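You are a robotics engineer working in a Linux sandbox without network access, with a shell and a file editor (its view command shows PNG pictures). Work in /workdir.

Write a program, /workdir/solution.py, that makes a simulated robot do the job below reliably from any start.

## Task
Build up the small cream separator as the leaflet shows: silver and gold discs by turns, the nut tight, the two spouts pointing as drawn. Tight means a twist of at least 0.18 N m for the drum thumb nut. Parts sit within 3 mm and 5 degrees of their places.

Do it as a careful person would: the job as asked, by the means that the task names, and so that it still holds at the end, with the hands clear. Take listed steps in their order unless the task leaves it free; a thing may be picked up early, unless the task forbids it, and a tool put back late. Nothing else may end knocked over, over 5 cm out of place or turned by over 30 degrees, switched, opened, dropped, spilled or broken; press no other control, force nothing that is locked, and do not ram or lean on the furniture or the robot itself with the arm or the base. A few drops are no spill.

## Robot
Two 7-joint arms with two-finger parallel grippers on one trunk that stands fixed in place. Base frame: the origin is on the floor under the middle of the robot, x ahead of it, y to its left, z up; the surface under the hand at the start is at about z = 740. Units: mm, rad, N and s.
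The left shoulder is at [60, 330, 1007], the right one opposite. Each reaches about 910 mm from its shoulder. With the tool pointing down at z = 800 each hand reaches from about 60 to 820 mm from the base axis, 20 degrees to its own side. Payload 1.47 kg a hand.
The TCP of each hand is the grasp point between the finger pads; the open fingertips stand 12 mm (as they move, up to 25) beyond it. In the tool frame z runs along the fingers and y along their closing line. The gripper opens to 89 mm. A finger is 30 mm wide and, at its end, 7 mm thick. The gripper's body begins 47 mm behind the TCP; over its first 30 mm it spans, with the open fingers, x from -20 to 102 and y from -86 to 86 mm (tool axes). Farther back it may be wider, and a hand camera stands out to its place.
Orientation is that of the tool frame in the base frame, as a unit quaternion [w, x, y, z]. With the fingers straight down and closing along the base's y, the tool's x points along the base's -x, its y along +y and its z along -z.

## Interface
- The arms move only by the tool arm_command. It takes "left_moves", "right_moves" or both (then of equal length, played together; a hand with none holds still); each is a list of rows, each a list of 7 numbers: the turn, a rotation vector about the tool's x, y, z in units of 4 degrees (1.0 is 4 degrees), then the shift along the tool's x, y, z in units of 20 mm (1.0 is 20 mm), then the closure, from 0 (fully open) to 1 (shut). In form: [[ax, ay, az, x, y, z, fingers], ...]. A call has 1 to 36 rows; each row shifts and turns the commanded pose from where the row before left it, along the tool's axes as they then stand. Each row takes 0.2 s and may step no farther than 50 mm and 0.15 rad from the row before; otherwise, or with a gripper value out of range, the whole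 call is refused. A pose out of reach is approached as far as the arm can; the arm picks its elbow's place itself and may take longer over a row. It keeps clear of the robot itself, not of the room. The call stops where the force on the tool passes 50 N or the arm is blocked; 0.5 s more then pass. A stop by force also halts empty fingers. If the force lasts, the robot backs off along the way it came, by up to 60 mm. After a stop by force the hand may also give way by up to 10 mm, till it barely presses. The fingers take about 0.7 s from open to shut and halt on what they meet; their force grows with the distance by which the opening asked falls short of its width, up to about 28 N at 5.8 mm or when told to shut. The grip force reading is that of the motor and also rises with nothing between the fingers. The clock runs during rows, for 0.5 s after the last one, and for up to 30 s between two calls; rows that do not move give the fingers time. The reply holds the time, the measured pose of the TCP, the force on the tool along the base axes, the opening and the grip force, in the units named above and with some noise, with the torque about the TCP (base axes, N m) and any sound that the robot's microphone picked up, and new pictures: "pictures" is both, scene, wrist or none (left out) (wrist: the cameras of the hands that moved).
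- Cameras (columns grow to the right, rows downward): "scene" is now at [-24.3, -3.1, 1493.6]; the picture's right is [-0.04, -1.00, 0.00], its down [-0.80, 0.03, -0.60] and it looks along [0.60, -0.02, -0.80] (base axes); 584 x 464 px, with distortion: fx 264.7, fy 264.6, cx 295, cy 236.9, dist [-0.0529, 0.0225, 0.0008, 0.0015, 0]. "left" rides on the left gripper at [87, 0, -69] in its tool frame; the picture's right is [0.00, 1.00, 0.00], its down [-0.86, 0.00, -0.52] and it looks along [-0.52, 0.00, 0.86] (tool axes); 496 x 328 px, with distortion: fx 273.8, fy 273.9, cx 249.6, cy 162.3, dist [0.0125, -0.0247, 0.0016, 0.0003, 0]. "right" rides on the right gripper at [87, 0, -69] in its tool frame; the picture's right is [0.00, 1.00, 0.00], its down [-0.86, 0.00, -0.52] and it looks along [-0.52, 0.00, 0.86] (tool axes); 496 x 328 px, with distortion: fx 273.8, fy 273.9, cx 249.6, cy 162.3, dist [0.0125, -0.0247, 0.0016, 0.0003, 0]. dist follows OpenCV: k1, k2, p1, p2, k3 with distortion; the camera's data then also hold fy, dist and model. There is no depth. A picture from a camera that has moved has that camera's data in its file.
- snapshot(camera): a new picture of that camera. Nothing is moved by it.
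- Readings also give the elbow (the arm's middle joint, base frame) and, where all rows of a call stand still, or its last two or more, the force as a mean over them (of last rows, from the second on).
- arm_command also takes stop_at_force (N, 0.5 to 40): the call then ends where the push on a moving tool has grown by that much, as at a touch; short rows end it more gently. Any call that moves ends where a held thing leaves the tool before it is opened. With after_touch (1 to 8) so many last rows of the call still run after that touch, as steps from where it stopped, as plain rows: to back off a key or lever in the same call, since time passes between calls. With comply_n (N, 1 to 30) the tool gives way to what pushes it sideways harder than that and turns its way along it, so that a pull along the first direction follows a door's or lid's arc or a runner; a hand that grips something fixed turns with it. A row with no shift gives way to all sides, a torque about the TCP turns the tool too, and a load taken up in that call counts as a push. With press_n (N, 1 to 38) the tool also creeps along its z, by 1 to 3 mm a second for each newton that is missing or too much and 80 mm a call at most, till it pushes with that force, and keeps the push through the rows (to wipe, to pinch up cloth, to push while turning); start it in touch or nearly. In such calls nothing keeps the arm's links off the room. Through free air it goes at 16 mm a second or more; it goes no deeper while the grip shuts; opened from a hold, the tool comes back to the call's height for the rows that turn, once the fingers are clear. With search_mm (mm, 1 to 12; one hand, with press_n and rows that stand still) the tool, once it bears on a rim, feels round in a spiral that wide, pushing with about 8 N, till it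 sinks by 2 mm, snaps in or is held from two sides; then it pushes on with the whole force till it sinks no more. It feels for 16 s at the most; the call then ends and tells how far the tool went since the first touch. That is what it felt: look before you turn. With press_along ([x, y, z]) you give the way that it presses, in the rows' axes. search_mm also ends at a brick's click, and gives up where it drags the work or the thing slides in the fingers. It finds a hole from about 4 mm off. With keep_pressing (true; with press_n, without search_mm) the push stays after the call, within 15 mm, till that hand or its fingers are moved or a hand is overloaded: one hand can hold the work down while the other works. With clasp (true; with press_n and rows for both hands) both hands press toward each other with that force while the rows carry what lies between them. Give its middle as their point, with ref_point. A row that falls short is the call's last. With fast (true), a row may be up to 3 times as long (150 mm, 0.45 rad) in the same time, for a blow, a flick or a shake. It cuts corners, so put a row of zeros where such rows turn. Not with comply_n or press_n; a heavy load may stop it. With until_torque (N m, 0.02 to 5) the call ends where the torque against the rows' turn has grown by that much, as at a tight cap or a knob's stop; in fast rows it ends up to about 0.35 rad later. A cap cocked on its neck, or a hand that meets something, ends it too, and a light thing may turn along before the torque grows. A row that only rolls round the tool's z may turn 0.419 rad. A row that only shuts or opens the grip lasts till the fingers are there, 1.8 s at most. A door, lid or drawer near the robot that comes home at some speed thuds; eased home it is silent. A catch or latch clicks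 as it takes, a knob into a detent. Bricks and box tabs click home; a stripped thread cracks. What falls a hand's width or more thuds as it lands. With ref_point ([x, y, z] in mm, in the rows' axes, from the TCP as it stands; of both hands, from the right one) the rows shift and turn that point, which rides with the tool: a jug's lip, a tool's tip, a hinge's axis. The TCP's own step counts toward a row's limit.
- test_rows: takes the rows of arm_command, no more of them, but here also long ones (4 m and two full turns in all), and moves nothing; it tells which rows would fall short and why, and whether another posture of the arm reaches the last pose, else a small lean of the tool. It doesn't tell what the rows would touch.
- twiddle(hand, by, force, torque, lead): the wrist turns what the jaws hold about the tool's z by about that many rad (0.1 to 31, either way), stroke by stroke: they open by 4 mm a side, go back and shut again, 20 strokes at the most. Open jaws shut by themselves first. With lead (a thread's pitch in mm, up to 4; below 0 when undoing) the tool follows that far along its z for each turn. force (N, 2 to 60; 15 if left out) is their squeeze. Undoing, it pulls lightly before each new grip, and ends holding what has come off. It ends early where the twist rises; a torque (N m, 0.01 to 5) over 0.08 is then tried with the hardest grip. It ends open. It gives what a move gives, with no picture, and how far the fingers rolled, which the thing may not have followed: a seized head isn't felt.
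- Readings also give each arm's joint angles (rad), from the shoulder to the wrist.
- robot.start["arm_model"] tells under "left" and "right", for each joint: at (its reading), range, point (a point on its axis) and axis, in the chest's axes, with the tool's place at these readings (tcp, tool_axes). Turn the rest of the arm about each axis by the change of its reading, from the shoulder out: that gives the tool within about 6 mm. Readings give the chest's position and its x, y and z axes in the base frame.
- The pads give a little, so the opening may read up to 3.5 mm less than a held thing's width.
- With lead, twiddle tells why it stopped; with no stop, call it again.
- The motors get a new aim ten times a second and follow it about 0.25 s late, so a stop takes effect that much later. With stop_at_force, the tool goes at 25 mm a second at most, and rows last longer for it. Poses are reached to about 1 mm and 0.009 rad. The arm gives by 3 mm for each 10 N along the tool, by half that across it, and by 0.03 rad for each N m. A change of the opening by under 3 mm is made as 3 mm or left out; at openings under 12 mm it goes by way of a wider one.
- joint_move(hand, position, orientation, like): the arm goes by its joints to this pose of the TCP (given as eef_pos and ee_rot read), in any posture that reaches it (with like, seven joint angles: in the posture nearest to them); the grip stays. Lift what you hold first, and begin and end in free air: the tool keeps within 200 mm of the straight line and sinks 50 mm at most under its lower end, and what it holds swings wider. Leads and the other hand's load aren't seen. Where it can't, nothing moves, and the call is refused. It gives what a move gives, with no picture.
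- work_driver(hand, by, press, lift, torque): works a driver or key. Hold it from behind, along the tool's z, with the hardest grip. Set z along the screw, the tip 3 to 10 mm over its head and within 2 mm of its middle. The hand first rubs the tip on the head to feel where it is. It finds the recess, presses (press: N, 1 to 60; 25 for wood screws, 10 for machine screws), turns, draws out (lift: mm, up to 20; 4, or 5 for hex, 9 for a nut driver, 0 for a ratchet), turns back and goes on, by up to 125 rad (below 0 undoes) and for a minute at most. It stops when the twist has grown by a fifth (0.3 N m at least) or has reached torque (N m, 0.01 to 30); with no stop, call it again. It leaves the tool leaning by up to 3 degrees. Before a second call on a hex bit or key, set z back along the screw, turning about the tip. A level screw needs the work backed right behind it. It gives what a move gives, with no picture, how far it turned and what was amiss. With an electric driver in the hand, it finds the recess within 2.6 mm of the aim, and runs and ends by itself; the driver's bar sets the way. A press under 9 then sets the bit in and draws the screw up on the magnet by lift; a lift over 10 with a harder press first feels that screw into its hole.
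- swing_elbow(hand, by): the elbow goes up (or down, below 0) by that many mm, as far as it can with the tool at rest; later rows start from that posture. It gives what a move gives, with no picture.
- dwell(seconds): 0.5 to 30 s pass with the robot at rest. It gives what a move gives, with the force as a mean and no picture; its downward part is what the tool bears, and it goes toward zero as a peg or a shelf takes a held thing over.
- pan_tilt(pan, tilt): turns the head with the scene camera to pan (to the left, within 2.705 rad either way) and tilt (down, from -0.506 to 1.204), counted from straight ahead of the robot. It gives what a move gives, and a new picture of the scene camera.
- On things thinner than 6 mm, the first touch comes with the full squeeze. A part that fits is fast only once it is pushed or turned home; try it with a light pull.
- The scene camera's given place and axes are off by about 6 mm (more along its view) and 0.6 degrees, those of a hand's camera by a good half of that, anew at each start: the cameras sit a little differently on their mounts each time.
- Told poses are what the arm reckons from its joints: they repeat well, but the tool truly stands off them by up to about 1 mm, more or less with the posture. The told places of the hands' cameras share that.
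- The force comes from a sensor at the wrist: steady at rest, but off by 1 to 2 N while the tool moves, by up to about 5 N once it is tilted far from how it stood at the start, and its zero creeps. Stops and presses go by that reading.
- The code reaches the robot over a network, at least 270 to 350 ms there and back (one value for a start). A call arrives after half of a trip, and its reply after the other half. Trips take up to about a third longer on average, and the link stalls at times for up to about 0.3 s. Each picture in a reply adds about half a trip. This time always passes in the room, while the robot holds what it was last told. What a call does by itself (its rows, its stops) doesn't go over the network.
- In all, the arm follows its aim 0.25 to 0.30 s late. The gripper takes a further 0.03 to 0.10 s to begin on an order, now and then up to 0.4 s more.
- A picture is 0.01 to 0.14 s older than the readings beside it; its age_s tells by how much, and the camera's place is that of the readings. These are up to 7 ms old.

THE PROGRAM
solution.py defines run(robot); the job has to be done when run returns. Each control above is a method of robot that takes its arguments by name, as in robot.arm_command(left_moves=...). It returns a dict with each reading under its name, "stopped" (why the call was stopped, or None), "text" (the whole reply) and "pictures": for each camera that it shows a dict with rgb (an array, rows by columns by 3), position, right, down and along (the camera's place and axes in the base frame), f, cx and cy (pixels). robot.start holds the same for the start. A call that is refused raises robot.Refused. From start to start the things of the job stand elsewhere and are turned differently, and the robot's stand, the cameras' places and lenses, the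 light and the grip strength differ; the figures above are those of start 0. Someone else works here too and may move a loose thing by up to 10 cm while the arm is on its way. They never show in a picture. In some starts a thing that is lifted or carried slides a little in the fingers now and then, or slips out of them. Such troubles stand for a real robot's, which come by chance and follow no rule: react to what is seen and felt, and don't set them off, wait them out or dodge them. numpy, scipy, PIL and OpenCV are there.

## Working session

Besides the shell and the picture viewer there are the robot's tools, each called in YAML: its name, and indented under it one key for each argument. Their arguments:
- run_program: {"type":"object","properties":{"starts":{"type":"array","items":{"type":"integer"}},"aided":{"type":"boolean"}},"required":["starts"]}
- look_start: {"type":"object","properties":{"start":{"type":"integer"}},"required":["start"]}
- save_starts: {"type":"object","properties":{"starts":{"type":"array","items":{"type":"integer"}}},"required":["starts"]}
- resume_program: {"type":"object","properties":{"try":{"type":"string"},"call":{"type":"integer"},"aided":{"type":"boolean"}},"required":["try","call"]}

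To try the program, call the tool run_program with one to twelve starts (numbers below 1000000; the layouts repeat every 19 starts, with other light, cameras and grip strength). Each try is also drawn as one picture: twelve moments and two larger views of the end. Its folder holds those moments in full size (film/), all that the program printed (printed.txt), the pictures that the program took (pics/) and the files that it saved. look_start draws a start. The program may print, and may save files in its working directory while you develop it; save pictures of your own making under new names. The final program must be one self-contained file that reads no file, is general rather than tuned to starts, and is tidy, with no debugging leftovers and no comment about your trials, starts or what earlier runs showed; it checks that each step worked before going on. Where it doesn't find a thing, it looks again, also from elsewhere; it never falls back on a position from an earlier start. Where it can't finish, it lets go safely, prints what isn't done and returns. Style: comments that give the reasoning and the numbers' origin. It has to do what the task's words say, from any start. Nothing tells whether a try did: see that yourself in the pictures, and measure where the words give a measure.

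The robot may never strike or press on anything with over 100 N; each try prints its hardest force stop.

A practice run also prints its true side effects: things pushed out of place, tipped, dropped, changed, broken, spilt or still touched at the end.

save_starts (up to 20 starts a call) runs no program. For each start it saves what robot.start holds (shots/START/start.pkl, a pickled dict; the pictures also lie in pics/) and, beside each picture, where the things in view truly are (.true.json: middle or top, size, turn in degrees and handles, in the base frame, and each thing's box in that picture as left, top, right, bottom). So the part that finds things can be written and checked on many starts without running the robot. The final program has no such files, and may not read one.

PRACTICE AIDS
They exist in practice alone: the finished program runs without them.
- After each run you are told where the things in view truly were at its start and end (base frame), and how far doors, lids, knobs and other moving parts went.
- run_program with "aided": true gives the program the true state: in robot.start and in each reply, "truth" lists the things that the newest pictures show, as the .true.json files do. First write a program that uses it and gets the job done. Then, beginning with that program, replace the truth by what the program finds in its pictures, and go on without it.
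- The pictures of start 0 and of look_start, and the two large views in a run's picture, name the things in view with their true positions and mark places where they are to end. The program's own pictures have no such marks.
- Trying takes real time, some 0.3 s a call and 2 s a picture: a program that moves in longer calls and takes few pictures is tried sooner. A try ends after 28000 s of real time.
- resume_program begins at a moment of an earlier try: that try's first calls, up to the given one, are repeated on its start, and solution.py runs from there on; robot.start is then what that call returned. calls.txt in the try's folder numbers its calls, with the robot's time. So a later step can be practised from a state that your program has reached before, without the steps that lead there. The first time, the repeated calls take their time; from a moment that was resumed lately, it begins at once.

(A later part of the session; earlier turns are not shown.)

```bash
cd /workdir/dev; sed -n 1,340p p1_vision.py
```

```text
class Shape:
    """A turned part: its section, and the circles where it shows a crisp edge.

    All are in (radius, height over the foot), measured in close pictures. The
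    `lower` circles show well only from close by or from the side, and those
    `under` it only from below.
    """

    CELL = 0.5

    def __init__(self, sections, circles, lower=(), under=()):
        corners = np.concatenate(sections)
        self.radius, self.height = corners.max(0)
        # The wide parts stand on one another's rims, the others are inside them.
        self.wide = self.radius > 50
        self.circles, self.lower, self.under = list(circles), list(lower), list(under)
        self.solid = np.zeros((int(self.height / self.CELL) + 3, int(self.radius / self.CELL) + 3), np.uint8)
        for section in sections:
            cv2.fillPoly(self.solid, [np.round(np.array(section) / self.CELL).astype(np.int32)], 1)
        self.hull = turned(np.insert(corners, 1, 0, axis=1), np.arange(0, 360, 15.0)).reshape(-1, 3)
        # Cylinders (radius, top) that cover the part; steps of up to 4 mm in height stand in for a cone.
        columns = np.nonzero(self.solid.any(0))[0][::-1]
        tops = np.array([np.nonzero(self.solid[:, column:].any(1))[0][-1] * self.CELL for column in columns])
        last = np.nonzero(np.diff(np.r_[tops // 4, -1]))[0]
        self.steps = np.c_[columns[np.r_[0, last[:-1] + 1]] * self.CELL, tops[last]]

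    def contains(self, local):
        row = np.round(local[..., 2] / self.CELL).astype(int)
        column = np.round(np.hypot(local[..., 0], local[..., 1]) / self.CELL).astype(int)
        rows, columns = self.solid.shape
        return (row >= 0) & (self.solid[np.clip(row, 0, rows - 1), np.minimum(column, columns - 1)] > 0)

    def outline(self, eye, spacing):
        """Points about `spacing` mm apart on the circles that show from this eye, their tangents and circle numbers."""
        circles = self.circles + (self.lower if np.linalg.norm(eye) < 165 or unit(eye)[2] < 0.55 else [])
        points, tangents, numbers = [], [], []
        for number, (radius, height) in enumerate(circles + (self.under if eye[2] < 0 else [])):
            count = int(np.clip(2 * np.pi * radius / spacing, 16, 120))
            angles = (np.arange(count) + 0.5) * 360.0 / count
            points.append(radius * toward(angles) + height * UP)
            tangents.append(toward(angles + 90))
            numbers.append(np.full(count, number))
        return np.concatenate(points), np.concatenate(tangents), np.concatenate(numbers)

    def skin(self):
        """Points spread over the faces that look up."""
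        radii = np.linspace(0, self.radius - 1.5, 12)[2:]
        columns = self.solid[:, np.round(radii / self.CELL).astype(int)]
        tops = (columns * np.arange(len(columns))[:, None]).max(0) * self.CELL
        points = radii[:, None, None] * toward(np.arange(0, 360, 15.0)) + tops[:, None, None] * UP
        return points[columns.any(0)].reshape(-1, 3)


def ring(inner, outer, low, high):
    return [(inner, low), (outer, low), (outer, high), (inner, high)]


def spout(bore):
    return Shape([ring(53.3, 56.6, 8, 38), ring(bore, 53.3, 0, 9), ring(bore, bore + 3.1, 0, 20)],
                 [(56.6, 38), (53.3, 38), (bore + 3.1, 20), (bore, 20)], [(56.6, 8), (bore, 0)])


DISC = Shape([[(7.5, 15), (12.5, 15), (27, 0), (28, 0), (28, 1.5), (13, 16.5), (7.5, 16.5)]],
             [(28, 1.5), (13, 16.5), (7.5, 16.5)], under=[(13, 11.5), (8, 13)])
SHAPES = {
    "stand": Shape([ring(53.8, 57.8, 88, 112),
                    [(0, 0), (44, 0), (36, 25), (36, 60), (57.8, 78), (57.8, 90), (0, 90)],
                    ring(0, 14.8, 88, 95), ring(0, 4.5, 93, 105)],
                   [(57.8, 112), (53.8, 112), (14.8, 95)]),
    "tank": Shape([[(0, 0), (53.3, 0), (57, 11), (82.2, 40), (82.2, 94.5), (79.2, 94.5), (79.2, 41), (54, 13), (0, 13)],
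                   ring(0, 5.5, 10, 86), ring(0, 11.8, 86, 107)],
                  [(82.2, 94.5), (79.2, 94.5), (11.8, 107)], [(53.3, 0)]),
    "milk": spout(37.4),
    "cream": spout(31.5),
    "chamber": Shape([ring(53.3, 56.6, 8, 45), ring(4.7, 53.3, 0, 19), ring(27.7, 30.8, 19, 27)],
                     [(56.6, 45), (53.3, 45), (30.8, 27), (27.7, 27), (4.7, 19)], [(56.6, 8), (4.7, 0)]),
    "hood": Shape([[(31, 0), (33.8, 0), (33.8, 31.5), (16, 49), (16, 59.5), (7.5, 59.5), (7.5, 50), (31, 30)]],
                  [(33.8, 31.5), (16, 59.5), (7.5, 59.5)], [(33.8, 0), (31, 0), (16, 49)]),
    "base": Shape([[(0, 0), (33.8, 0), (33.8, 7), (24, 7.4), (13, 19), (13, 21), (7, 21), (7, 67),
                    (6, 68.5), (6, 77), (5.1, 77.8), (0, 77.8)]],
                  [(33.8, 7), (24, 7.4), (13, 21), (5.1, 77.8)], [(33.8, 0)]),
    "top": Shape([[(7.5, 15), (12.5, 15), (27.3, 0), (28.3, 0), (28.3, 1.5), (13, 17), (11.2, 17),
                   (11.2, 26.8), (7.5, 26.8)]],
                 [(28.3, 1.5), (11.2, 26.8), (7.5, 26.8)], under=[(13, 11.5), (8, 13)]),
    "silver": DISC,
    "gold": DISC,
    "float": Shape([ring(0, 24.6, 0, 10), ring(0, 6.7, 10, 24)], [(24.6, 10), (6.7, 24)], [(24.6, 0)]),
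    "nut": Shape([ring(6, 13.1, 0, 13)], [(13.1, 13), (6, 13)], [(13.1, 0), (6, 0)]),
}
NAMES = {"base": "drum base", "silver": "silver disc", "gold": "gold disc", "top": "top disc", "hood": "drum hood",
         "nut": "thumb nut", "milk": "milk spout", "cream": "cream spout", "chamber": "float chamber",
         "float": "float", "tank": "milk tank"}

# Hue (degrees), least saturation and least brightness of the coloured parts; the others are grey or white.
TINTS = {"stand": (-15, 16, 0.3, 0.15), "cream": (28, 65, 0.42, 0.15), "gold": (31, 65, 0.45, 0.25),
         "nut": (24, 68, 0.3, 0.2), "top": (200, 240, 0.25, 0.15), "float": (10, 28, 0.52, 0.55),
         "chamber": (90, 170, 0.19, 0.15), "mat": (65, 175, 0.11, 0.1)}


def tinted(kind, rgb):
    """Which pixels have the colour of this kind of part, or of the mat."""
    hue, saturation, value = np.moveaxis(cv2.cvtColor(rgb / np.float32(255), cv2.COLOR_RGB2HSV), -1, 0)
    if kind not in TINTS:
        return (saturation < 0.36) & (value > 0.2) & ~(tinted("mat", rgb) & (value < 0.56))
    low, high, vivid, bright = TINTS[kind]
    return ((hue - low) % 360 < high - low) & (saturation > vivid) & (value > bright)


class Body:
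    """A part at a place: the middle of its foot, its axes and, where it matters, its turn.

    Glare and blur make a part look up to 0.3 mm larger or smaller. That is its
    swell, which would otherwise be taken for a change of distance.
    """

    def __init__(self, kind, foot, axes=np.eye(3), yaw=None, swell=0.0):
        self.kind, self.shape = kind, SHAPES[kind]
        self.foot, self.axes, self.yaw, self.swell = np.array(foot, float), axes, yaw, swell
        self.merit = 0.0

    def shifted(self, step, pivot=0.0):
        """Moved by step[:3], and tipped by step[3:5] (rad, own x and y) about its axis point `pivot` mm up."""
        axes = self.axes @ Rotation.from_rotvec([step[3], step[4], 0]).as_matrix()
        return Body(self.kind, self.at(pivot) + step[:3] - pivot * axes[:, 2], axes, self.yaw, self.swell)

    def at(self, height):
        return self.foot + height * self.axes[:, 2]

    def middle(self):
        return self.at(self.shape.height / 2)

    def lowest(self):
        return self.world(self.shape.hull)[:, 2].min()

    def world(self, local):
        return local @ self.axes.T + self.foot

    def tip_angle(self):
        return np.degrees(np.arccos(np.clip(self.axes[2, 2], -1, 1)))

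    def hides(self, points, eye):
        """Which points lie behind this part. The first 2 mm are spared for its own edges."""
        local, way = (points - self.foot) @ self.axes, unit(eye - points) @ self.axes
        way[abs(way) < 1e-6] = 1e-6
        reach = self.shape.radius
        ends = (np.array([[-reach, -reach, 0], [reach, reach, self.shape.height]])[:, None] - local) / way
        enter, leave = np.maximum(ends.min(0).max(1), 2.0), ends.max(0).min(1)
        hidden = leave > enter
        if hidden.any():
            steps = enter[hidden, None] + np.arange(0, (leave - enter).max(), 1.5)
            hidden[hidden] = self.shape.contains(local[hidden, None] + way[hidden, None] * steps[..., None]).any(1)
        return hidden


class View:
    """A picture with its camera. `mount` corrects the told camera: shift and turn in its own axes."""

    def __init__(self, picture, mount=np.zeros(6), tool=None, gap=None):
        self.picture, self.tool, self.gap = picture, tool, gap
        self.rgb = np.asarray(picture["rgb"], np.float32)
        self.focal = np.array([picture["f"], picture.get("fy", picture["f"])])
        self.centre = np.array([picture["cx"], picture["cy"]])
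        self.dist = np.array(picture.get("dist", np.zeros(5)), float)
        left, _, right = np.linalg.svd(np.array([picture["right"], picture["down"], picture["along"]], float))
        self.told = left @ right
        self.remount(mount)
        self.clear, self.edge_field = self.finger_free(), None

    def remount(self, mount):
        self.eye = np.array(self.picture["position"], float) + mount[:3] @ self.told
        self.axes = Rotation.from_rotvec(mount[3:]).as_matrix().T @ self.told

    def project(self, points):
        local = (points - self.eye) @ self.axes.T
        flat = np.clip(local[..., :2] / np.maximum(local[..., 2:], 1.0), -1.6, 1.6)
        x, y = flat[..., 0], flat[..., 1]
        k1, k2, p1, p2, k3 = self.dist
        r2 = x * x + y * y
        gain = 1 + r2 * (k1 + r2 * (k2 + r2 * k3))
        bent = np.stack([x * gain + 2 * p1 * x * y + p2 * (r2 + 2 * x * x),
                         y * gain + p1 * (r2 + 2 * y * y) + 2 * p2 * x * y], -1)
        return bent * self.focal + self.centre

    def on_level(self, pixels, height):
        """Where the rays through these pixels meet the level plane at this height."""
        flat = ((np.asarray(pixels, float) - self.centre) / self.focal).reshape(-1, 1, 2)
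        flat = cv2.undistortPoints(flat, np.eye(3), self.dist).reshape(-1, 2)
        rays = np.c_[flat, np.ones(len(flat))] @ self.axes
        return self.eye + rays * ((height - self.eye[2]) / np.minimum(rays[:, 2], -1e-3))[:, None]

    def finger_free(self):
        """The pixels that neither the picture's border nor the hand's own fingers spoil."""
        clear = np.zeros(self.rgb.shape[:2], np.uint8)
        clear[3:-3, 3:-3] = 1
        if self.tool is not None:
            tip, axes = finger_reach(self.gap), tool_axes(self.tool)
            # Pad, back plate and link, each as (half width, inner y, outer y, from z, to z) and 1 mm oversize.
            for wide, inner, outer, low, high in ((16, -1, 8, 1, -40), (11, 0, 14, -9, -40), (16, -2, 20, -36, -62)):
                for side in (-1, 1):
                    box = np.array([(x, side * (self.gap / 2 + y), tip + z)
                                    for x in (-wide, wide) for y in (inner, outer) for z in (low, high)])
                    corners = np.round(self.project(box @ axes.T + self.tool[:3])).astype(np.int32)
                    cv2.fillConvexPoly(clear, cv2.convexHull(corners), 0)
        return clear

    def sample(self, image, pixels, method=cv2.INTER_LINEAR):
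        """The image's values at a two-dimensional array of pixel places; zero outside it."""
        return cv2.remap(image, pixels.astype(np.float32), None, method)

    def shows(self, points, blockers=()):
        seen = self.sample(self.clear, self.project(points)[None], cv2.INTER_NEAREST)[0] > 0
        for body in blockers:
            if seen.any():
                seen[seen] = ~body.hides(points[seen], self.eye)
        return seen

    def normals(self, points, tangents):
        along = unit(self.project(points + 0.1 * tangents) - self.project(points))
        return np.stack([along[..., 1], -along[..., 0]], -1)

    def edges(self, points, tangents, window):
        """The colour edge within `window` pixels across each curve point: place, normal, strength."""
        pixels, normals = self.project(points), self.normals(points, tangents)
        offsets = np.arange(-window - 1.5, window + 1.51, 0.25)
        strip = self.sample(self.rgb, pixels[:, None] + normals[:, None] * offsets[:, None], cv2.INTER_CUBIC)
        slope = 4 * np.linalg.norm(ndimage.gaussian_filter1d(strip, 2, axis=1, order=1, mode="nearest"), axis=2)
        before, here, after = slope[:, :-2], slope[:, 1:-1], slope[:, 2:]
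        # A near weak edge beats a far strong one, as most parts have edges a few pixels apart.
        merit = np.where((here > before) & (here >= after) & (abs(offsets[1:-1]) <= window),
                         np.sqrt(here) * np.exp(-(offsets[1:-1] / window) ** 2), 0)
        pick = np.arange(len(points)), merit.argmax(1)
        bend = np.minimum(before[pick] - 2 * here[pick] + after[pick], -1e-6)
        offset = offsets[1:-1][pick[1]] + 0.125 * np.clip((before[pick] - after[pick]) / bend, -2, 2)
        return pixels + normals * offset[:, None], normals, np.where(merit[pick] > 0, here[pick], 0)

    def alignment(self, points, tangents, shifts=np.zeros((1, 3))):
        """For each shift of these curve points: 1 on a strong edge that runs their way, -1 across one."""
        if self.edge_field is None:
            self.edge_field = edge_field(self.rgb)
        x, y = self.normals(points, tangents).T
        found = self.sample(self.edge_field, self.project(points + shifts[:, None]))
        return found[..., 0] * (x * x - y * y) + found[..., 1] * 2 * x * y

    def scale(self, point):
        """Millimetres per pixel at this point."""
        return np.linalg.norm(point - self.eye) / self.focal[0]


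def edge_field(rgb, blur=0.8):
    """Doubling the angle makes light-to-dark and dark-to-light edges alike; 4 levels a pixel count half."""
    smooth = cv2.GaussianBlur(rgb, (0, 0), blur)
    across, down = cv2.Sobel(smooth, -1, 1, 0, scale=1 / 8), cv2.Sobel(smooth, -1, 0, 1, scale=1 / 8)
    xx, yy, xy = (product @ np.ones(3, np.float32) for product in (across * across, down * down, across * down))
    size = np.sqrt(xx + yy)
    return np.dstack([xx - yy, 2 * xy]) / ((size + 4.0) * (size + 1e-3))[..., None]


FIXED = 1e-4
STANDING = (2, 2, 0.5, FIXED, FIXED, 0.3)
TIPPED = (2, 2, 1, 0.04, 0.04, 0.1)


def solve(misses, values, spread, scale):
    """Two rounds of robust Gauss-Newton; `spread` is how far each value is expected to be from zero."""
    for _ in range(2):
        miss = misses(values)
        slopes = np.stack([misses(values + 1e-3 * probe) - miss for probe in np.diag(spread)], 1) * 1e3
        weights = 1 / (1 + (miss / scale) ** 2)
        normal = slopes.T @ (slopes * weights[:, None]) + np.eye(len(values))
        values = values - spread * np.linalg.solve(normal, slopes.T @ (miss * weights) + values / spread)
    return values


def visible_outline(view, body, blockers=()):
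    """The outline points that this view shows (own axes), their tangents, circles and share of the whole."""
    spacing = 3 * view.scale(body.at(body.shape.height))
    points, tangents, numbers = body.shape.outline((view.eye - body.foot) @ body.axes, spacing)
    seen = view.shows(body.world(points), [body, *blockers])
    points = points + body.swell * np.cross(tangents, UP)
    return points[seen], tangents[seen], numbers[seen], seen.sum() / (numbers < len(body.shape.circles)).sum()


def grid(reach, step):
    """Level shifts within `reach` mm."""
    line = np.arange(-np.ceil(reach / step), np.ceil(reach / step) + 1) * step
    shifts = np.stack(np.meshgrid(line, line, [0.0]), -1).reshape(-1, 3)
    return shifts[np.linalg.norm(shifts, axis=1) <= reach + step / 2]


def match(view, body, blockers=()):
    """The share of the visible outline that lies within 0.8 pixels of an edge running its way."""
    points, tangents, numbers, share = visible_outline(view, body, blockers)
    if share < 0.15:
        return 0.0
    points, tangents = body.world(points), tangents @ body.axes.T
    found, normals, strength = view.edges(points, tangents, 1.5)
    hit = ((strength > 3) & (abs(((found - view.project(points)) * normals).sum(1)) < 0.8)
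           & (view.alignment(points, tangents)[0] > 0.15))
    counts = np.bincount(numbers)
    weights = np.minimum(counts, 12)
    return float((np.bincount(numbers, hit) / np.maximum(counts, 1) * weights).sum() / weights.sum())


def sighted(view, body, window, blockers=()):
    """The visible outline points, their outward directions, the edges found near them and their weighted normals."""
    points, tangents, _, _ = visible_outline(view, body, blockers)
    if len(points) < 12:
        return None
    found, normals, strength = view.edges(body.world(points), tangents @ body.axes.T, window)
    return points, np.cross(tangents, UP), found, normals * (strength / (strength + 6))[:, None]


def fit(views, body, spread, blockers=(), pivot=0.0, windows=(2.0, 1.4, 1.2)):
    """Refine a body's place on the pictures' edges. `spread`: the doubt in x, y, z, both tips (rad) and swell."""
    def placed(step):
        moved = body.shifted(step, pivot)
        moved.swell += step[5]
        return moved

    step = np.zeros(6)
    for window in windows:
        sights = [(view, *sight) for view in views if (sight := sighted(view, placed(step), window, blockers))]

        def misses(trial, swell=step[5]):
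            moved = placed(trial)
            return np.concatenate([((view.project(moved.world(points + (trial[5] - swell) * outward)) - found)
                                    * normals).sum(1) for view, points, outward, found, normals in sights])

        if sights:
            step = solve(misses, step, np.array(spread), window / 4)
    return placed(step)


def locate(view, body, shifts, spread, blockers=(), tries=3, pivot=0.0):
    """Try these shifts of a body, refine the best few that lie well apart, and keep the one that matches best."""
    points, tangents, _, _ = visible_outline(view, body, blockers)
    best = body.shifted(np.zeros(5))
    if len(points) < 12:
```

```bash
cd /workdir/dev; cat fin.py; python3 fin.py $(for s in $(seq 55 66); do echo 33:$s; done) $(for s in $(seq 67 78); do echo 36:$s; done)
```

```text
from rz2 import *
np.set_printoptions(precision=1,suppress=True)
for run in sys.argv[1:]:
    L=load(run); s=int(run.split(':')[1]); c=np.array(STAND[s%19]); last={}
    for e in L:
        for t in e['rep'].get('truth',[]):
            if t['name'] in TNAMES and t['name']!='cone disc': last[t['name']]=t
    o=[]
    for n,t in last.items():
        f=np.array(t['centre'][:2],float)
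        if 'spout' in n: f-=33*toward(t['yaw'])[:2]
        if np.linalg.norm(f-c)<20: o.append(f"{TNAMES[n]} {f-c} z{t['foot_top_z'][0]-740:.0f}"+(f" y{t['yaw']:.0f}" if 'spout' in n or 'base' in n else '')+(f" t{t['tilt']}" if t['tilt'] else ''))
    print(run,' | '.join(o))
33:55 base [0. 0.] z95 y-91 | top [-1.  1.] z130 | hood [0. 0.] z103 | milk [1.3 0.7] z104 y135 | cream [0.7 0.9] z134 y-136 | chamber [1. 0.] z164 | float [0. 1.] z183 | tank [ 1. -1.] z201 | nut [0. 0.] z163
33:56 base [-1.  0.] z95 y-90 | top [-1.  1.] z130 | hood [-1.  0.] z103 | milk [0.3 0.7] z104 y135 | cream [-0.7 -0.7] z134 y-135 | chamber [0. 0.] z164 | float [0. 0.] z183 | tank [0. 1.] z201 | nut [-1.  0.] z163
33:57 base [-1.  0.] z95 y91 | top [-1.  0.] z130 | hood [0. 0.] z103 | milk [-0.7 -0.3] z104 y135 | cream [0.3 0.3] z134 y-135 | chamber [0. 0.] z164 | float [-1.  0.] z183 | tank [0. 0.] z201 | nut [-1.  0.] z163
33:58 base [-1.  1.] z95 y179 | top [0. 0.] z130 | hood [0. 0.] z103 | milk [0.3 0.7] z104 y135 | cream [0.9 1.7] z134 y-134 | chamber [1. 0.] z164 | float [1. 2.] z183 | tank [0. 0.] z201 | nut [-1.  1.] z163
33:59 base [ 0. -1.] z95 y-90 | top [-1. -1.] z130 | hood [-1. -1.] z103 | milk [ 0.3 -0.3] z104 y135 | cream [ 0.3 -0.7] z134 y-135 | chamber [1. 0.] z164 | float [0. 0.] z183 | tank [0. 0.] z201 | nut [ 0. -1.] z163
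33:60 base [0. 0.] z95 y-9 | top [ 0. -1.] z129 | hood [ 1. -1.] z103 | nut [ 0. -1.] z163 t180
33:61 base [0. 0.] z95 y89 | top [0. 0.] z130 | hood [ 0. -1.] z103 | milk [ 1.3 -1.3] z104 y135 | cream [-0.1 -0.3] z134 y-134 | chamber [0. 0.] z164 | float [1. 0.] z183 | tank [0. 0.] z201 | nut [0. 0.] z163
33:62 base [-1. -1.] z95 y-91 | top [0. 0.] z130 | hood [-1.  0.] z103 | milk [ 0.3 -0.3] z104 y135 | cream [0.3 1.3] z134 y-135 | chamber [0. 0.] z164 | float [-1.  0.] z183 | tank [0. 0.] z201 | nut [-1. -1.] z163
33:63 base [0. 0.] z95 y0 | top [0. 1.] z130 | hood [1. 1.] z103 | milk [0.3 0.7] z104 y135 | cream [-0.7  0.3] z134 y-135 | chamber [0. 0.] z164 | float [ 1. -1.] z183 | tank [-1.  0.] z201 | nut [0. 0.] z163
33:64 base [0. 0.] z95 y-1 | top [0. 0.] z130 | hood [ 0. -1.] z103 | milk [0.7 0.1] z104 y136 | cream [ 0.7 -0.1] z134 y-136 | chamber [0. 0.] z164 | float [1. 0.] z183 | tank [1. 1.] z201 | nut [0. 0.] z163
33:65 base [-1.  0.] z95 y88 | top [-1.  1.] z130 | hood [0. 1.] z103 | milk [ 0.7 -0.9] z104 y136 | cream [ 0.3 -0.7] z134 y-135 | chamber [ 1. -1.] z164 | float [0. 0.] z183 | tank [0. 0.] z201 | nut [-1.  0.] z163
33:66 base [0. 0.] z95 y176 | top [0. 0.] z130 | hood [1. 0.] z103 | milk [1.1 0.5] z104 y137 | cream [0.3 0.3] z134 y-135 | chamber [0. 0.] z164 | float [0. 0.] z183 | tank [0. 0.] z201 | nut [0. 0.] z163
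36:67 base [0. 0.] z95 y-2 | top [0. 0.] z130 | hood [-1.  0.] z103 | milk [ 0.3 -0.3] z104 y135 | cream [0.3 0.3] z134 y-135 | chamber [0. 0.] z164 | float [1. 1.] z183 | tank [0. 0.] z201 | nut [0. 0.] z163
36:68 base [0. 0.] z95 y-91 | top [0. 1.] z130 | hood [0. 0.] z103 | milk [0.7 1.1] z104 y136 | cream [0.3 1.3] z134 y-135 | chamber [0. 1.] z164 | float [2. 0.] z183 | tank [0. 0.] z201 | nut [0. 0.] z163
36:69 base [ 0. -1.] z95 y89 | top [ 1. -1.] z130 | hood [0. 0.] z103 | milk [ 1.3 -0.3] z104 y135 | cream [ 1.3 -0.7] z134 y-135 | chamber [1. 0.] z164 | float [-1.  0.] z183 | tank [0. 0.] z201 | nut [ 0. -1.] z163
36:70 base [0. 1.] z95 y-2 | top [0. 1.] z130 | hood [-1.  1.] z103 | milk [-0.5  0.9] z104 y138 | cream [-0.1 -0.3] z134 y-134 | chamber [0. 0.] z164 | float [1. 0.] z183 | tank [-1. -1.] z201 | nut [0. 1.] z163
36:71 base [0. 0.] z95 y-89 | top [0. 1.] z130 | hood [0. 1.] z103 | milk [ 0.9 -0.7] z104 y134 | cream [1.3 0.3] z134 y-135 | chamber [1. 1.] z164 | float [3. 1.] z183 | tank [-1.  0.] z201 | nut [0. 0.] z163
36:72 base [-1.  0.] z95 y0 | top [0. 0.] z130 | hood [0. 0.] z103 | milk [ 0.3 -1.3] z104 y135 | cream [0.3 0.3] z134 y-135 | chamber [0. 0.] z164 | float [2. 0.] z183 | tank [1. 0.] z201 | nut [-1.  0.] z163
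36:73 base [-1.  0.] z95 y91 | top [-1.  0.] z130 | hood [-1.  0.] z103 | milk [0.3 0.7] z104 y135 | cream [-0.9  0.5] z134 y-132 | chamber [-1.  0.] z164 | float [0. 1.] z183 | tank [0. 0.] z201 | nut [-1.  0.] z163
36:74 base [0. 0.] z95 y-90 | top [0. 0.] z130 | hood [0. 0.] z103 | milk [ 1.3 -1.3] z104 y135 | cream [ 1.3 -0.7] z134 y-135 | chamber [0. 0.] z164 | float [0. 0.] z183 | tank [-1.  0.] z201 | nut [0. 0.] z163
36:75 base [0. 0.] z95 y-90 | top [0. 0.] z130 | hood [0. 1.] z103 | milk [ 0.3 -0.3] z104 y135 | cream [0.3 0.3] z134 y-135 | chamber [0. 0.] z164 | float [ 1. -1.] z183 | tank [1. 0.] z201 | nut [0. 0.] z163
36:76 base [-1.  1.] z95 y89 | top [-1.  1.] z130 | hood [0. 1.] z103 | milk [-0.9  0.5] z104 y137 | cream [0.3 0.3] z134 y-135 | chamber [0. 0.] z164 | float [ 2. -1.] z183 | tank [ 0. -1.] z201 | nut [-1.  1.] z163
36:77 base [0. 0.] z95 y178 | top [0. 0.] z130 | hood [-1.  0.] z103 | milk [0.9 0.3] z104 y134 | cream [-0.1 -0.3] z134 y-134 | chamber [1. 0.] z164 | float [0. 0.] z183 | tank [ 1. -1.] z201 | nut [0. 0.] z163
36:78 base [0. 0.] z95 y-90 | top [1. 1.] z130 | hood [0. 0.] z103 | milk [0.3 0.7] z104 y135 | cream [ 0.7 -0.1] z134 y-136 | chamber [ 0. -1.] z164 | float [0. 0.] z183 | tank [0. 0.] z201 | nut [0. 0.] z163
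```

```bash
cd /workdir/dev; sed -n 340,677p p1_vision.py
```

```text
    if len(points) < 12:
        return best
    thinned = slice(None, None, 1 + len(points) // 160)
    votes = view.alignment(body.world(points[thinned]), tangents[thinned] @ body.axes.T, shifts).mean(1)
    for _ in range(tries):
        shift = shifts[votes.argmax()]
        found = fit([view], body.shifted(np.r_[shift, 0, 0]), spread, blockers, pivot=pivot)
        found.merit = match(view, found, blockers)
        best = max(best, found, key=lambda one: one.merit)
        votes[np.linalg.norm(shifts - shift, axis=1) < 2.5] = -1
        if best.merit > 0.85 or votes.max() < 0:
            break
    return best


def calibrate(views, stand):
    """The camera's true seat on the hand, and the stand's place, from several views of the stand.

    The seat is off by some 4 mm and 0.4 degrees. Each view may also be off by
    0.3 mm of its own, because the tool stands a little off its told pose.
    """
    guesses = []
    for view in views:
        depths = np.arange(-12, 12.1, 2)[:, None, None] * unit(stand.at(105) - view.eye)
        guesses.append(locate(view, stand, (grid(14, 1.2) + depths).reshape(-1, 3), (2, 2, 2, FIXED, FIXED, FIXED)))
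    spread = np.r_[[4.0] * 3, [0.007] * 3, 30, 30, 1.0, [0.3] * 3 * len(views)]
    values = np.zeros(len(spread))

    def placed(trial):
        for view in views:
            view.remount(trial[:6])
        return [stand.shifted(np.r_[trial[6:9] + own, 0, 0]) for own in trial[9:].reshape(-1, 3)]

    for scale in (5.0, 1.0, 0.4, 0.4):
        sights = [sighted(view, guess, 1.5) for view, guess in zip(views, guesses)]
        if None in sights:
            break

        def misses(trial):
            return np.concatenate([((view.project(body.world(points)) - found) * normals).sum(1)
                                   for view, body, (points, _, found, normals) in zip(views, placed(trial), sights)])

        values = solve(misses, values, spread, scale)
        guesses = placed(values)
    quality = min(match(view, guess) for view, guess in zip(views, guesses))
    return values[:6], stand.shifted(np.r_[values[6:9], 0, 0]), quality


def colouring(view, body, blockers=()):
    """The share of the body's visible faces that has its colour."""
    points = body.world(body.shape.skin())
    if body.kind == "nut" and body.tip_angle() > 45:
        # Polished brass shows its colour only where it faces up.
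        points = body.world(turned([(13.1, 0, 4), (13.1, 0, 9)], np.arange(0, 360, 4.0)).reshape(-1, 3))
        points = points[points[:, 2] > points[:, 2].max() - 5]
    points = points[view.shows(points, [body, *blockers] if body.tip_angle() < 20 else blockers)]
    if len(points) < 15:
        return 0.0
    return float(tinted(body.kind, view.sample(view.rgb, view.project(points)[None])).mean())


class Plan:
    """A picture redrawn as a plan of a level plane, where every level circle is round."""

    def __init__(self, view, low, high):
        self.view = view
        self.cell = max(1.3 * view.scale(np.r_[np.clip(view.eye[:2], low, high), TABLE]), 1.2)
        self.places = np.stack(np.meshgrid(*(np.arange(a, b, self.cell) for a, b in zip(low, high))), -1)
        self.levels, self.rings = {}, {}

    def level(self, height):
        """Colours and edge directions on the plane at this height, to the nearest 2 mm."""
        height = 2 * round(height / 2)
        if height not in self.levels:
            pixels = self.view.project(np.dstack([self.places, np.full(self.places.shape[:2], height)]))
            rgb = self.view.sample(self.view.rgb, pixels)
            clear = self.view.sample(self.view.clear, pixels, cv2.INTER_NEAREST)[..., None]
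            self.levels[height] = rgb * clear, edge_field(rgb, 0.6) * clear
        return self.levels[height]

    def offsets(self, radius):
        line = np.arange(-int(radius / self.cell) - 2, int(radius / self.cell) + 3) * self.cell
        x, y = np.meshgrid(line.astype(np.float32), line.astype(np.float32))
        return np.hypot(x, y), np.arctan2(y, x)

    @staticmethod
    def gather(image, kernel):
        return cv2.filter2D(np.ascontiguousarray(image, np.float32), -1, kernel, borderType=cv2.BORDER_CONSTANT)

    def ring_votes(self, radius, height):
        """For each place, how much of a circle round it lies on edges that run its way."""
        if (radius, height) not in self.rings:
            distance, angle = self.offsets(radius)
            band = np.maximum(1 - abs(distance - radius) / self.cell, 0)
            field = self.level(height)[1] / band.sum()
            self.rings[radius, height] = (self.gather(field[..., 0], band * np.cos(2 * angle))
                                          + self.gather(field[..., 1], band * np.sin(2 * angle)))
        return self.rings[radius, height]

    def candidates(self, kind, floor, count):
        """The likeliest places for a part of this kind that stands at the height `floor`."""
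        shape = SHAPES[kind]
        radius, height = shape.circles[0]
        distance = self.offsets(radius)[0]
        band = ((distance < radius) & (distance > 0.6 * radius)).astype(np.float32)
        colour = self.gather(tinted(kind, self.level(floor + height)[0]), band / band.sum())
        if colour.max() < 0.25:
            return []
        votes = np.mean([self.ring_votes(radius, floor + height) for radius, height in shape.circles], 0)
        votes = votes * np.minimum(colour, 0.6)
        peaks = (votes == ndimage.maximum_filter(votes, int(16 / self.cell) + 1)) & (votes > 0.1)
        order = np.argsort(-votes[peaks])[:count]
        return [Body(kind, np.r_[place, floor]) for place in self.places[peaks][order]]


# The heights of the peg board, of a disc that rests on its peg's shoulder, and of the floor of the stand's cup.
BOARD, PEG_SHOULDER, CUP = TABLE + 12, TABLE + 22, TABLE + 90
ON_PEGS = ("silver", "gold", "top")
# The leaflet's steps, each with the height over the table at which the part's foot comes to rest.
STEPS = [("base", 95.0), ("silver", 105.5), ("gold", 110.3), ("silver", 115.0), ("gold", 119.8), ("silver", 124.5),
         ("top", 129.3), ("hood", 103.0), ("nut", 163.0), ("milk", 104.0), ("cream", 134.0), ("chamber", 164.0),
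         ("float", 183.0), ("tank", 201.0)]
# The leaflet's top view draws the spouts at these angles from the crank.
TROUGHS = {"milk": 135.0, "cream": -135.0}
PERIODS = {"base": 90.0, "milk": 360.0, "cream": 360.0}


def detect(view, kinds, low=(150, -850), high=(1100, 650)):
    """The upright parts of these kinds that a picture shows in an area, each with its merit."""
    rows, columns = view.clear.shape
    corners = view.on_level([(0, 0), (columns, 0), (0, rows), (columns, rows)], TABLE)[:, :2]
    low, high = np.maximum(low, corners.min(0) - 40), np.minimum(high, corners.max(0) + 40)
    if (high - low).min() < 20:
        return []
    plan, found = Plan(view, low, high), []
    for kind in kinds:
        for floor in (PEG_SHOULDER, TABLE) if kind in ON_PEGS else (TABLE,):
            for guess in plan.candidates(kind, floor, 5 if kind in ON_PEGS + ("nut",) else 2):
                wide = guess.shape.wide
                body = locate(view, guess, grid(9 if wide else 2, 1.0), STANDING, tries=1 + 2 * wide)
                body.merit *= min(1.0, colouring(view, body) / 0.75) * min(1.0, 0.5 + visible_outline(view, body)[3])
                if body.merit > 0.4:
                    body.swell = 0.0
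                    found.append(body)
    return found


def attitudes(count):
    """Axes for a part: upright, upside down, and spread evenly in between along a golden-angle spiral."""
    tips = np.arccos(np.linspace(1, -1, count))
    return Rotation.from_euler("ZY", np.c_[2.4 * np.arange(count), tips]).as_matrix()


def strays(view, kind, known, floor):
    """Points over this floor with a patch of this kind's colour and size that no known body explains."""
    shape, mask = SHAPES[kind], (tinted(kind, view.rgb) * view.clear).astype(np.float32)
    level = floor + min(shape.radius, shape.height) / 2
    hulls = [body.world(body.shape.hull) for body in known if body.kind != "stand"]
    for x, y, radius, top in (cylinder for body in known for cylinder in appendages(body)):
        band = turned([(radius, 0, top), (radius, 0, top - 20)], np.arange(0, 360, 30.0))
        hulls.append(band.reshape(-1, 3) + [x, y, 0])
    explained = np.zeros(mask.shape, bool)
    for hull in hulls:
        if ((hull - view.eye) @ view.axes[2]).min() > 60:
            cover = np.zeros(mask.shape, np.uint8)
            cv2.fillConvexPoly(cover, cv2.convexHull(np.round(view.project(hull)).astype(np.int32)), 1)
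            if (mask * cover).sum() > 0.3 * cover.sum():
                explained |= cover > 0
    mask[explained] = 0
    size = shape.radius / view.scale(view.on_level(view.centre, level)[0])
    patches = cv2.GaussianBlur(mask, (0, 0), 0.5 * size) - 0.8 * cv2.GaussianBlur(mask, (0, 0), 1.2 * size)
    peaks = (patches == ndimage.maximum_filter(patches, int(1.5 * size))) & (patches > 0.17)
    if not peaks.any():
        return []
    return view.on_level(np.argwhere(peaks)[np.argsort(-patches[peaks]), ::-1], level)


def tumbled(view, kind, point, floor, blockers):
    """The best few fits of a part that lies anyhow on this floor near a point. Attitudes are tried 8 degrees apart."""
    shape, scale, voted = SHAPES[kind], view.scale(point), []
    shifts, ray = grid(0.45 * shape.radius + 4, 1.5 * scale), unit(view.eye - point)
    for axes in attitudes(650):
        body = Body(kind, point - shape.height / 2 * axes[:, 2], axes)
        body.foot += (floor + 3 - body.lowest()) / ray[2] * ray
        points, tangents, _, _ = visible_outline(view, body)
        if len(points) > 20:
            thinned = slice(None, None, 1 + len(points) // 90)
            votes = view.alignment(body.world(points[thinned]), tangents[thinned] @ axes.T, shifts).mean(1)
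            body.foot += shifts[votes.argmax()]
            voted.append((votes.max(), body))
    found = []
    for _, body in sorted(voted, key=lambda pair: -pair[0]):
        if len(found) < 8 and all(body.axes[:, 2] @ other.axes[:, 2] < 0.95 for other in found):
            found.append(body)
    return sorted((judged([view], body, blockers) for body in found), key=lambda body: -body.merit)[:4]


def judged(views, body, blockers):
    """The body fitted to these pictures in any attitude, with its merit by edges and colour."""
    body = fit(views, body, (2, 2, 2, 0.08, 0.08, 0.1), blockers, body.shape.height / 2, (3.0, 2.0, 1.4, 1.2))
    body.merit = np.mean([match(view, body, blockers) * min(1.0, colouring(view, body, blockers) / 0.6)
                          for view in views])
    return body


def triangulate(views, guess, floor, blockers):
    """The part near a guess that suits all these pictures: each one's fits slide along its sight to suit the others."""
    best = judged(views, guess, blockers)
    for view in views:
        point = (best if best.merit > 0.45 else guess).middle()
        for body in tumbled(view, guess.kind, point, floor, blockers):
            shifts, votes = np.arange(-25.0, 50)[:, None] * unit(view.eye - body.middle()), 0
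            for other in views:
                points, tangents, _, _ = visible_outline(other, body, blockers)
                if len(points) > 12:
                    votes = votes + other.alignment(body.world(points), tangents @ body.axes.T, shifts).mean(1)
            body = judged(views, body.shifted(np.r_[shifts[np.argmax(votes)], 0, 0]), blockers)
            best = max(best, body, key=lambda one: one.merit)
    return best


def appendages(body):
    """Upright cylinders (x, y, radius, top) over a spout's trough, or the stand's plate corners, hub and handle."""
    if body.yaw is None or body.kind == "base":
        return np.zeros((0, 4))
    parts = [(x, y, 26, 13) for x in (-33, 33) for y in (-43, 43)]
    parts += [(x, 0, 17, 82) for x in (66, 84)] + [(x, 0, 15, 35) for x in (108, 122, 136)]
    parts = np.array([(x, 0, 13, 24) for x in range(62, 118, 11)] if body.kind in TROUGHS else parts, float)
    middles = body.foot + turned(parts[:, :3] * [1, 1, 0], np.array([body.yaw]))[0]
    return np.c_[middles[:, :2], parts[:, 2], body.foot[2] + parts[:, 3]]


def footprint(body):
    """Upright cylinders (x, y, radius, top) that cover a part."""
    foot, shape = body.foot, body.shape
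    if body.tip_angle() > 10:
        hull, middle = body.world(shape.hull), body.middle()[:2]
        return np.array([(*middle, np.linalg.norm(hull[:, :2] - middle, axis=1).max(), hull[:, 2].max())])
    return np.vstack([[(*foot[:2], radius, foot[2] + top) for radius, top in shape.steps], appendages(body)])


def overlap(one, other):
    """Whether two standing parts would take up the same room."""
    a, b = footprint(one)[:, None], footprint(other)
    return bool((np.linalg.norm(a[..., :2] - b[:, :2], axis=2) < a[..., 2] + b[:, 2] - 6).any())


def trough_direction(view, body):
    """Where a spout's trough points, or None if not most of it shows.

    The trough is 22 mm wide and reaches out to 123 mm; its top falls from 24 to
    18 mm. Its colour finds it, and its long top edges then give the direction.
    """
    def strip(angles, across, below):
        way, side = toward(angles)[:, None, None], toward(angles + 90)[:, None, None]
        out = np.arange(66.0, 119, 4)[:, None]
        local = out * way + np.array(across)[:, None, None] * side + (30.2 - 0.1 * out - below) * UP
        return (body.foot + local @ Rotation.align_vectors([body.axes[:, 2]], [UP])[0].as_matrix().T).reshape(-1, 3)

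    def coloured(points):
        seen = view.shows(points, [body])
        return (tinted(body.kind, view.sample(view.rgb, view.project(points)[None]))[0] & seen).reshape(len(angles), -1)

    angles = np.arange(0.0, 360, 2)
    flanks = coloured(strip(angles, (-22, 22), 4)).mean(1)
    shares = coloured(strip(angles, (-9, -3, 3, 9), 4)).mean(1) - 0.8 * flanks
    if shares.max() < 0.6:
        return None
    angles = angles[shares.argmax()] + np.arange(-5, 5.1, 0.25)
    points = strip(angles, (-11.2, -8, 8, 11.2), 0)
    tangents = np.repeat(toward(angles) - 0.1 * UP, len(points) // len(angles), axis=0)
    votes = (view.alignment(points, tangents)[0] * view.shows(points, [body])).reshape(len(angles), -1)
    return wrap(angles[ndimage.gaussian_filter1d(votes.mean(1), 3).argmax()])


def crank_direction(views, stand):
    """Where the crank points: the foot plate's edges (108 by 128 mm) give the line, the black hub the end."""
    angles, line = np.arange(0, 360, 0.5), np.linspace(-0.9, 0.9, 12)
    plate = [(54 * end, 64 * along, 8) for end in (-1, 1) for along in line]
    plate += [(54 * along, 64 * end, 8) for end in (-1, 1) for along in line]
    edges = stand.foot + turned(plate, angles).reshape(-1, 3)
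    tangents = turned([(0, 1, 0)] * 24 + [(1, 0, 0)] * 24, angles).reshape(-1, 3)
    hub = stand.foot + turned([(x, y, 76) for x in (72, 82, 92) for y in (-7, 0, 7)], angles).reshape(-1, 3)
    votes = np.zeros(len(angles))
    for view in views:
        dark = (view.sample(view.rgb, view.project(hub)[None])[0].max(1) < 75) & view.shows(hub)
        straight = np.concatenate([view.alignment(points, way)[0] * view.shows(points, [stand])
                                   for points, way in zip(np.split(edges, 4), np.split(tangents, 4))])
        dark = ndimage.uniform_filter1d(dark.reshape(len(angles), -1).mean(1), 60, mode="wrap")
        votes += straight.reshape(len(angles), -1).mean(1) + 0.3 * dark
    return wrap(angles[ndimage.gaussian_filter1d(votes, 2, mode="wrap").argmax()])


def socket_direction(view, base, blockers=()):
    """The turn of the drum base's square socket, and how plainly it shows.

    Four red marks on the side of the flange stand over the socket's flats.
    """
    angles = np.arange(0.0, 360, 1)
    points = base.world(turned([(34.3, 0, height) for height in (1.5, 3, 4.5)], angles).reshape(-1, 3))
    red, green, _ = view.sample(view.rgb, view.project(points)[None])[0].T
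    facing = (unit(view.eye - points) * unit((points - base.foot) * [1, 1, 0])).sum(1) > 0.12
    seen = (facing & view.shows(points, blockers)).reshape(360, -1).all(1)
    redness = ((red - green) / (red + green + 30)).reshape(360, -1).mean(1)
    peaks = ndimage.gaussian_filter1d(redness, 1.5, mode="wrap") - ndimage.median_filter(redness, 25, mode="wrap")
    peaks = (peaks * seen).reshape(4, 90).sum(0)
    return float(peaks.argmax()), peaks.max()


def find_leaflet(view):
    """The middle of the leaflet's lower edge and the direction in which it leans back, or None.

    It is an A3 sheet that leans by 27 degrees: paper inside its outline, mat below and beside it.
    """
    hue, saturation, value = np.moveaxis(cv2.cvtColor(view.rgb / 255, cv2.COLOR_RGB2HSV), -1, 0)
    mat = (hue > 70) & (hue < 190) & (saturation > 0.12)
    if not mat.any():
        return None
    bright = value > 1.4 * np.median(value[mat & (saturation >= np.median(saturation[mat]))])
    paper, mat = bright & (saturation < 0.35), mat & ~bright
    maps = [cv2.GaussianBlur(mask.astype(np.float32), (0, 0), 1.0) for mask in (paper, mat)]

    def sheet(pairs):
        return [(0.454 * up, along, 0.891 * up) for along, up in pairs]

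    row = np.linspace(-195, 195, 14)
    inside = sheet([(along, 10) for along in row] + [(end * 202, up) for end in (-1, 1) for up in (25, 60, 95, 130)])
    outside = [(-14, along, 0) for along in row] + sheet([(end * 224, up) for end in (-1, 1) for up in (5, 20, 35, 50)])
    best = (0.0, np.array([750.0, -100.0, TABLE]), 0.0)
    for reach, step, swing, turn in ((480, 12, 40, 4), (15, 3, 5, 1)):
        places = best[1] + grid(reach, step)
        for angle in best[2] + np.arange(-swing, swing + 1, turn):
            both = [view.sample(image, view.project(places[:, None] + turned(points, np.array([angle]))))
                    for image, points in zip(maps, (inside, outside))]
            votes = (both[0] * both[1]).mean(1)
            if votes.max() > best[0]:
                best = (votes.max(), places[votes.argmax()], angle)
    return best[1:] if best[0] > 0.35 else None
```

```bash
cd /workdir/runs; for r in 036_start71 036_start72 036_start68 036_start76 033_start58 036_start74 036_start77; do echo "#### $r"; awk '/===== float/{p=1} /===== tank/{p=0} p' $r/dbg.txt | cut -c1-170; done; cat ../dev/lg.py ../dev/track.py
```

```text
#### 036_start71
[211] ===== float right [ 601.51 -322.81  777.72    0.77    0.      0.  ] [ 649.7  -150.12  960.39   16.98    0.      0.  ] -57.18
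[212] look float [1.91 1.21 0.01] 0.73 1.0
[214] down 0.63 0.94
[215] gap 14.0 14.7 [ 0.8 -0.6 -0.2]
[215] shut [-5.08 -0.91  0.  ] 0.49 0.04
[216] held [ 0.27 -0.19 -0.87] tip 0.18 0.45 0.38 0.5 14.0
[217] held [-1.14  0.17  1.19] tip 0.39 0.46 0.4 0.5 14.0
[218] held [-0.98  0.19  0.91] tip 0.27 0.41 0.36 0.5 14.0
[221] placed 0.8 [ 0.9 -0.3  0.1] 14.0 [0. 0. 0.]
[224] check float [ 0.08  0.21 -2.77] tip 0.68 0.88 1.0
#### 036_start72
[210] ===== float right [ 696.15 -393.96  777.73  -35.74    0.      0.  ] [550.76  -0.37 960.76  33.89   0.     0.  ] -53.71
[211] look float [-0.33  0.11  0.08] 0.8 1.0
[213] down 0.73 0.94
[214] gap 14.1 19.0 [-1.6 -0.5  0.8]
[214] shut [-1.13 -0.07  0.  ] 0.65 0.08
[215] held [-0.64  0.23  0.6 ] tip 0.66 0.73 0.47 0.65 14.1
[216] held [-1.66  0.24  0.72] tip 0.69 0.75 0.3 0.65 14.1
[217] held [ 0.25 -0.26 -0.21] tip 0.14 0.72 0.7 0.65 14.1
[220] placed -1.03 [-1.4 -0.2  0.7] 14.1 [0. 0. 0.]
[223] check float [ 0.33 -0.4  -2.27] tip 0.83 0.72 0.98
#### 036_start68
[207] ===== float right [ 565.17 -443.3   777.73  -12.66    0.      0.  ] [449.35 -49.17 960.53  35.79   0.     0.  ] -56.53
[208] look float [ 2.47  0.06 -0.06] 0.73 1.0
[210] down 0.67 0.93
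[211] gap 14.1 18.4 [ 0.2 -0.3  0.1]
[211] shut [ 0.33  0.32 -0.  ] 0.69 -0.25
[212] held [-0.92  0.1   1.26] tip 0.84 0.85 0.45 0.69 14.1
[213] held [ 0.15 -0.02  0.28] tip 0.14 0.76 0.61 0.69 14.1
[214] held [ 0.62  0.44 -0.14] tip 0.1 0.74 0.6 0.69 14.1
[217] placed -0.29 [ 0.4 -0.5  0.3] 14.1 [0. 0. 0.]
[220] check float [ 0.34 -0.45 -1.63] tip 0.94 0.72 1.0
#### 036_start76
[197] ===== float right [ 638.64 -352.07  777.7    -2.18    0.      0.  ] [549.26  -0.35 961.12  33.98   0.     0.  ] -56.78
[198] look float [2.36 1.09 0.03] 0.69 1.0
[200] down 0.52 0.94
[201] gap 13.6 18.7 [ 0.5 -0.7 -0.2]
[201] shut [ 0.45  0.91 -0.  ] 0.52 -0.03
[202] held [-0.94  0.05  0.98] tip 0.71 0.59 0.46 0.52 13.6
[203] held [-0.8  -0.06  1.26] tip 0.28 0.72 0.55 0.52 13.6
[204] held [-0.25 -0.05  0.04] tip 0.49 0.67 0.68 0.52 13.6
[207] placed -0.92 [ 0.5 -0.4  0.4] 13.6 [0. 0. 0.]
[210] check float [ 0.35 -0.47 -1.43] tip 1.42 0.78 1.0
#### 033_start58
[207] ===== float right [ 613.75 -473.13  777.65  -44.5     0.      0.  ] [ 500.09 -100.99  960.97   27.48    0.      0.  ] -53.66
[208] look float [ 0.79 -0.53  0.12] 0.85 1.0
[210] down 0.67 0.92
[211] gap 14.1 18.7 [ 0.1 -0.6  1.5]
[211] shut [-0.93  0.25 -0.  ] 0.63 -0.02
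[212] held [ 0.22 -0.09  0.18] tip 0.91 0.69 0.59 0.63 14.1
[213] held [-1.3  -0.35  1.08] tip 0.34 0.8 0.47 0.63 13.6
[214] held [ 0.96 -0.08 -0.55] tip 0.6 0.85 0.63 0.63 13.6
[217] placed -1.44 [-0.5 -0.4  0.7] 13.6 [0. 0. 0.]
[220] check float [-0.19  0.47 -1.65] tip 0.78 0.89 0.95
#### 036_start74
[206] ===== float right [ 715.04 -197.42  777.72   51.44    0.      0.  ] [549.48 -49.86 960.92  29.78   0.     0.  ] -53.87
[207] look float [ 1.67  0.38 -0.  ] 0.88 0.86
[209] down 0.73 0.94
[210] gap 13.9 15.7 [0.8 0.5 0.7]
[210] shut [ 1.    0.25 -0.  ] 0.65 -0.14
[211] held [-1.54 -0.09  1.06] tip 0.88 0.83 0.46 0.65 13.9
[212] held [-0.1   0.21  0.47] tip 0.22 0.74 0.66 0.65 13.9
[213] held [ 0.45 -0.07  0.18] tip 0.18 0.77 0.39 0.65 13.9
[216] placed -0.96 [0.9 0.3 0.5] 13.9 [0. 0. 0.]
[219] check float [-0.17  0.26  0.6 ] tip 0.46 0.88 1.0
#### 036_start77
[207] ===== float right [ 613.5  -471.63  777.69  -44.35    0.      0.  ] [498.93 -99.94 960.8   27.66   0.     0.  ] -53.66
[208] look float [ 1.44 -2.17 -0.01] 0.75 0.86
[210] down 0.65 0.94
[211] gap 14.0 19.4 [-0.2 -0.1  0.5]
[211] shut [ 0.48 -0.09 -0.  ] 0.63 -0.22
[212] held [-1.32  0.11  1.11] tip 0.46 0.78 0.65 0.63 14.0
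[213] held [-0.28  0.1   0.79] tip 0.59 0.74 0.62 0.63 14.0
[214] held [ 1.25  0.23 -1.07] tip 2.21 0.75 0.47 0.63 14.0
[217] placed 1.36 [-0.2 -0.4  0.7] 14.0 [0. 0. 0.]
[220] check float [-0.08  0.1   0.28] tip 0.22 0.9 1.0
import os; os.environ['OMP_NUM_THREADS']='1'; os.environ['OPENBLAS_NUM_THREADS']='1'
import pickle,glob,json,numpy as np,cv2
from PIL import Image
np.set_printoptions(precision=2,suppress=True,linewidth=200)
def rundir(r):
    r=str(r); a,_,b=r.partition(':'); return glob.glob(f'/workdir/runs/{int(a):03d}_start{b or "*"}')[0]
def load(r):
    L=pickle.load(open(rundir(r)+'/log.pkl','rb'))
    for e in L:
        for p in e['rep']['pictures'].values(): p['rgb']=cv2.imdecode(p['rgb'],1)
    return L
def sheet(ims,out,cols,labels=None):
    H=max(i.shape[0] for i in ims);W=max(i.shape[1] for i in ims)
    ims=[np.ascontiguousarray(np.pad(i,((0,H-i.shape[0]),(0,W-i.shape[1]),(0,0)))) for i in ims]
    for i,l in zip(ims,labels or []): cv2.putText(i,str(l),(3,15),0,.5,(255,0,255),2)
    while len(ims)%cols: ims.append(ims[0]*0)
    Image.fromarray(np.vstack([np.hstack(ims[i:i+cols]) for i in range(0,len(ims),cols)])).save(out)
if __name__=='__main__':
    import sys
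    # lg.py run sel scale cols [crop]
    L=load(sys.argv[1]); sel=sys.argv[2].split(','); sc=float(sys.argv[3]); cols=int(sys.argv[4])
    rng=[range(int(s.split('-')[0]),int(s.split('-')[1])+1) for s in sel if '-' in s]
    crop=[int(v) for v in sys.argv[5].split(',')] if len(sys.argv)>5 else None
    ims=[];lab=[]
    for e in L:
        if e['tag'] in sel or str(e['n']) in sel or any(e['n'] in r for r in rng):
            for c,p in e['rep']['pictures'].items():
                im=p['rgb']
                if crop: im=im[crop[1]:crop[3],crop[0]:crop[2]]
                ims.append(cv2.resize(im,None,fx=sc,fy=sc,interpolation=cv2.INTER_CUBIC if sc>=1 else cv2.INTER_AREA)); lab.append(f"{e['n']} {e['tag']}")
    sheet(ims,'/workdir/tmp/a.png',cols,lab)
import pickle,sys,glob
from lg import rundir
L=pickle.load(open(rundir(sys.argv[1])+'/log.pkl','rb')); last=None; out=[]
for e in L:
    t=[x for x in e['rep'].get('truth',[]) or [] if sys.argv[2] in str(x.get('name'))]
    if t and e['tag'] in ('release','search','measure','look','nut','recover'):
        k=(t[0]['centre'],t[0]['tilt'])
        if last is None or k[1]!=last[1] or max(abs(a-b) for a,b in zip(k[0],last[0]))>8: out.append(f"{e['n']}:{[int(v) for v in k[0]]}t{k[1]}"); last=k
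print(' '.join(out))
```

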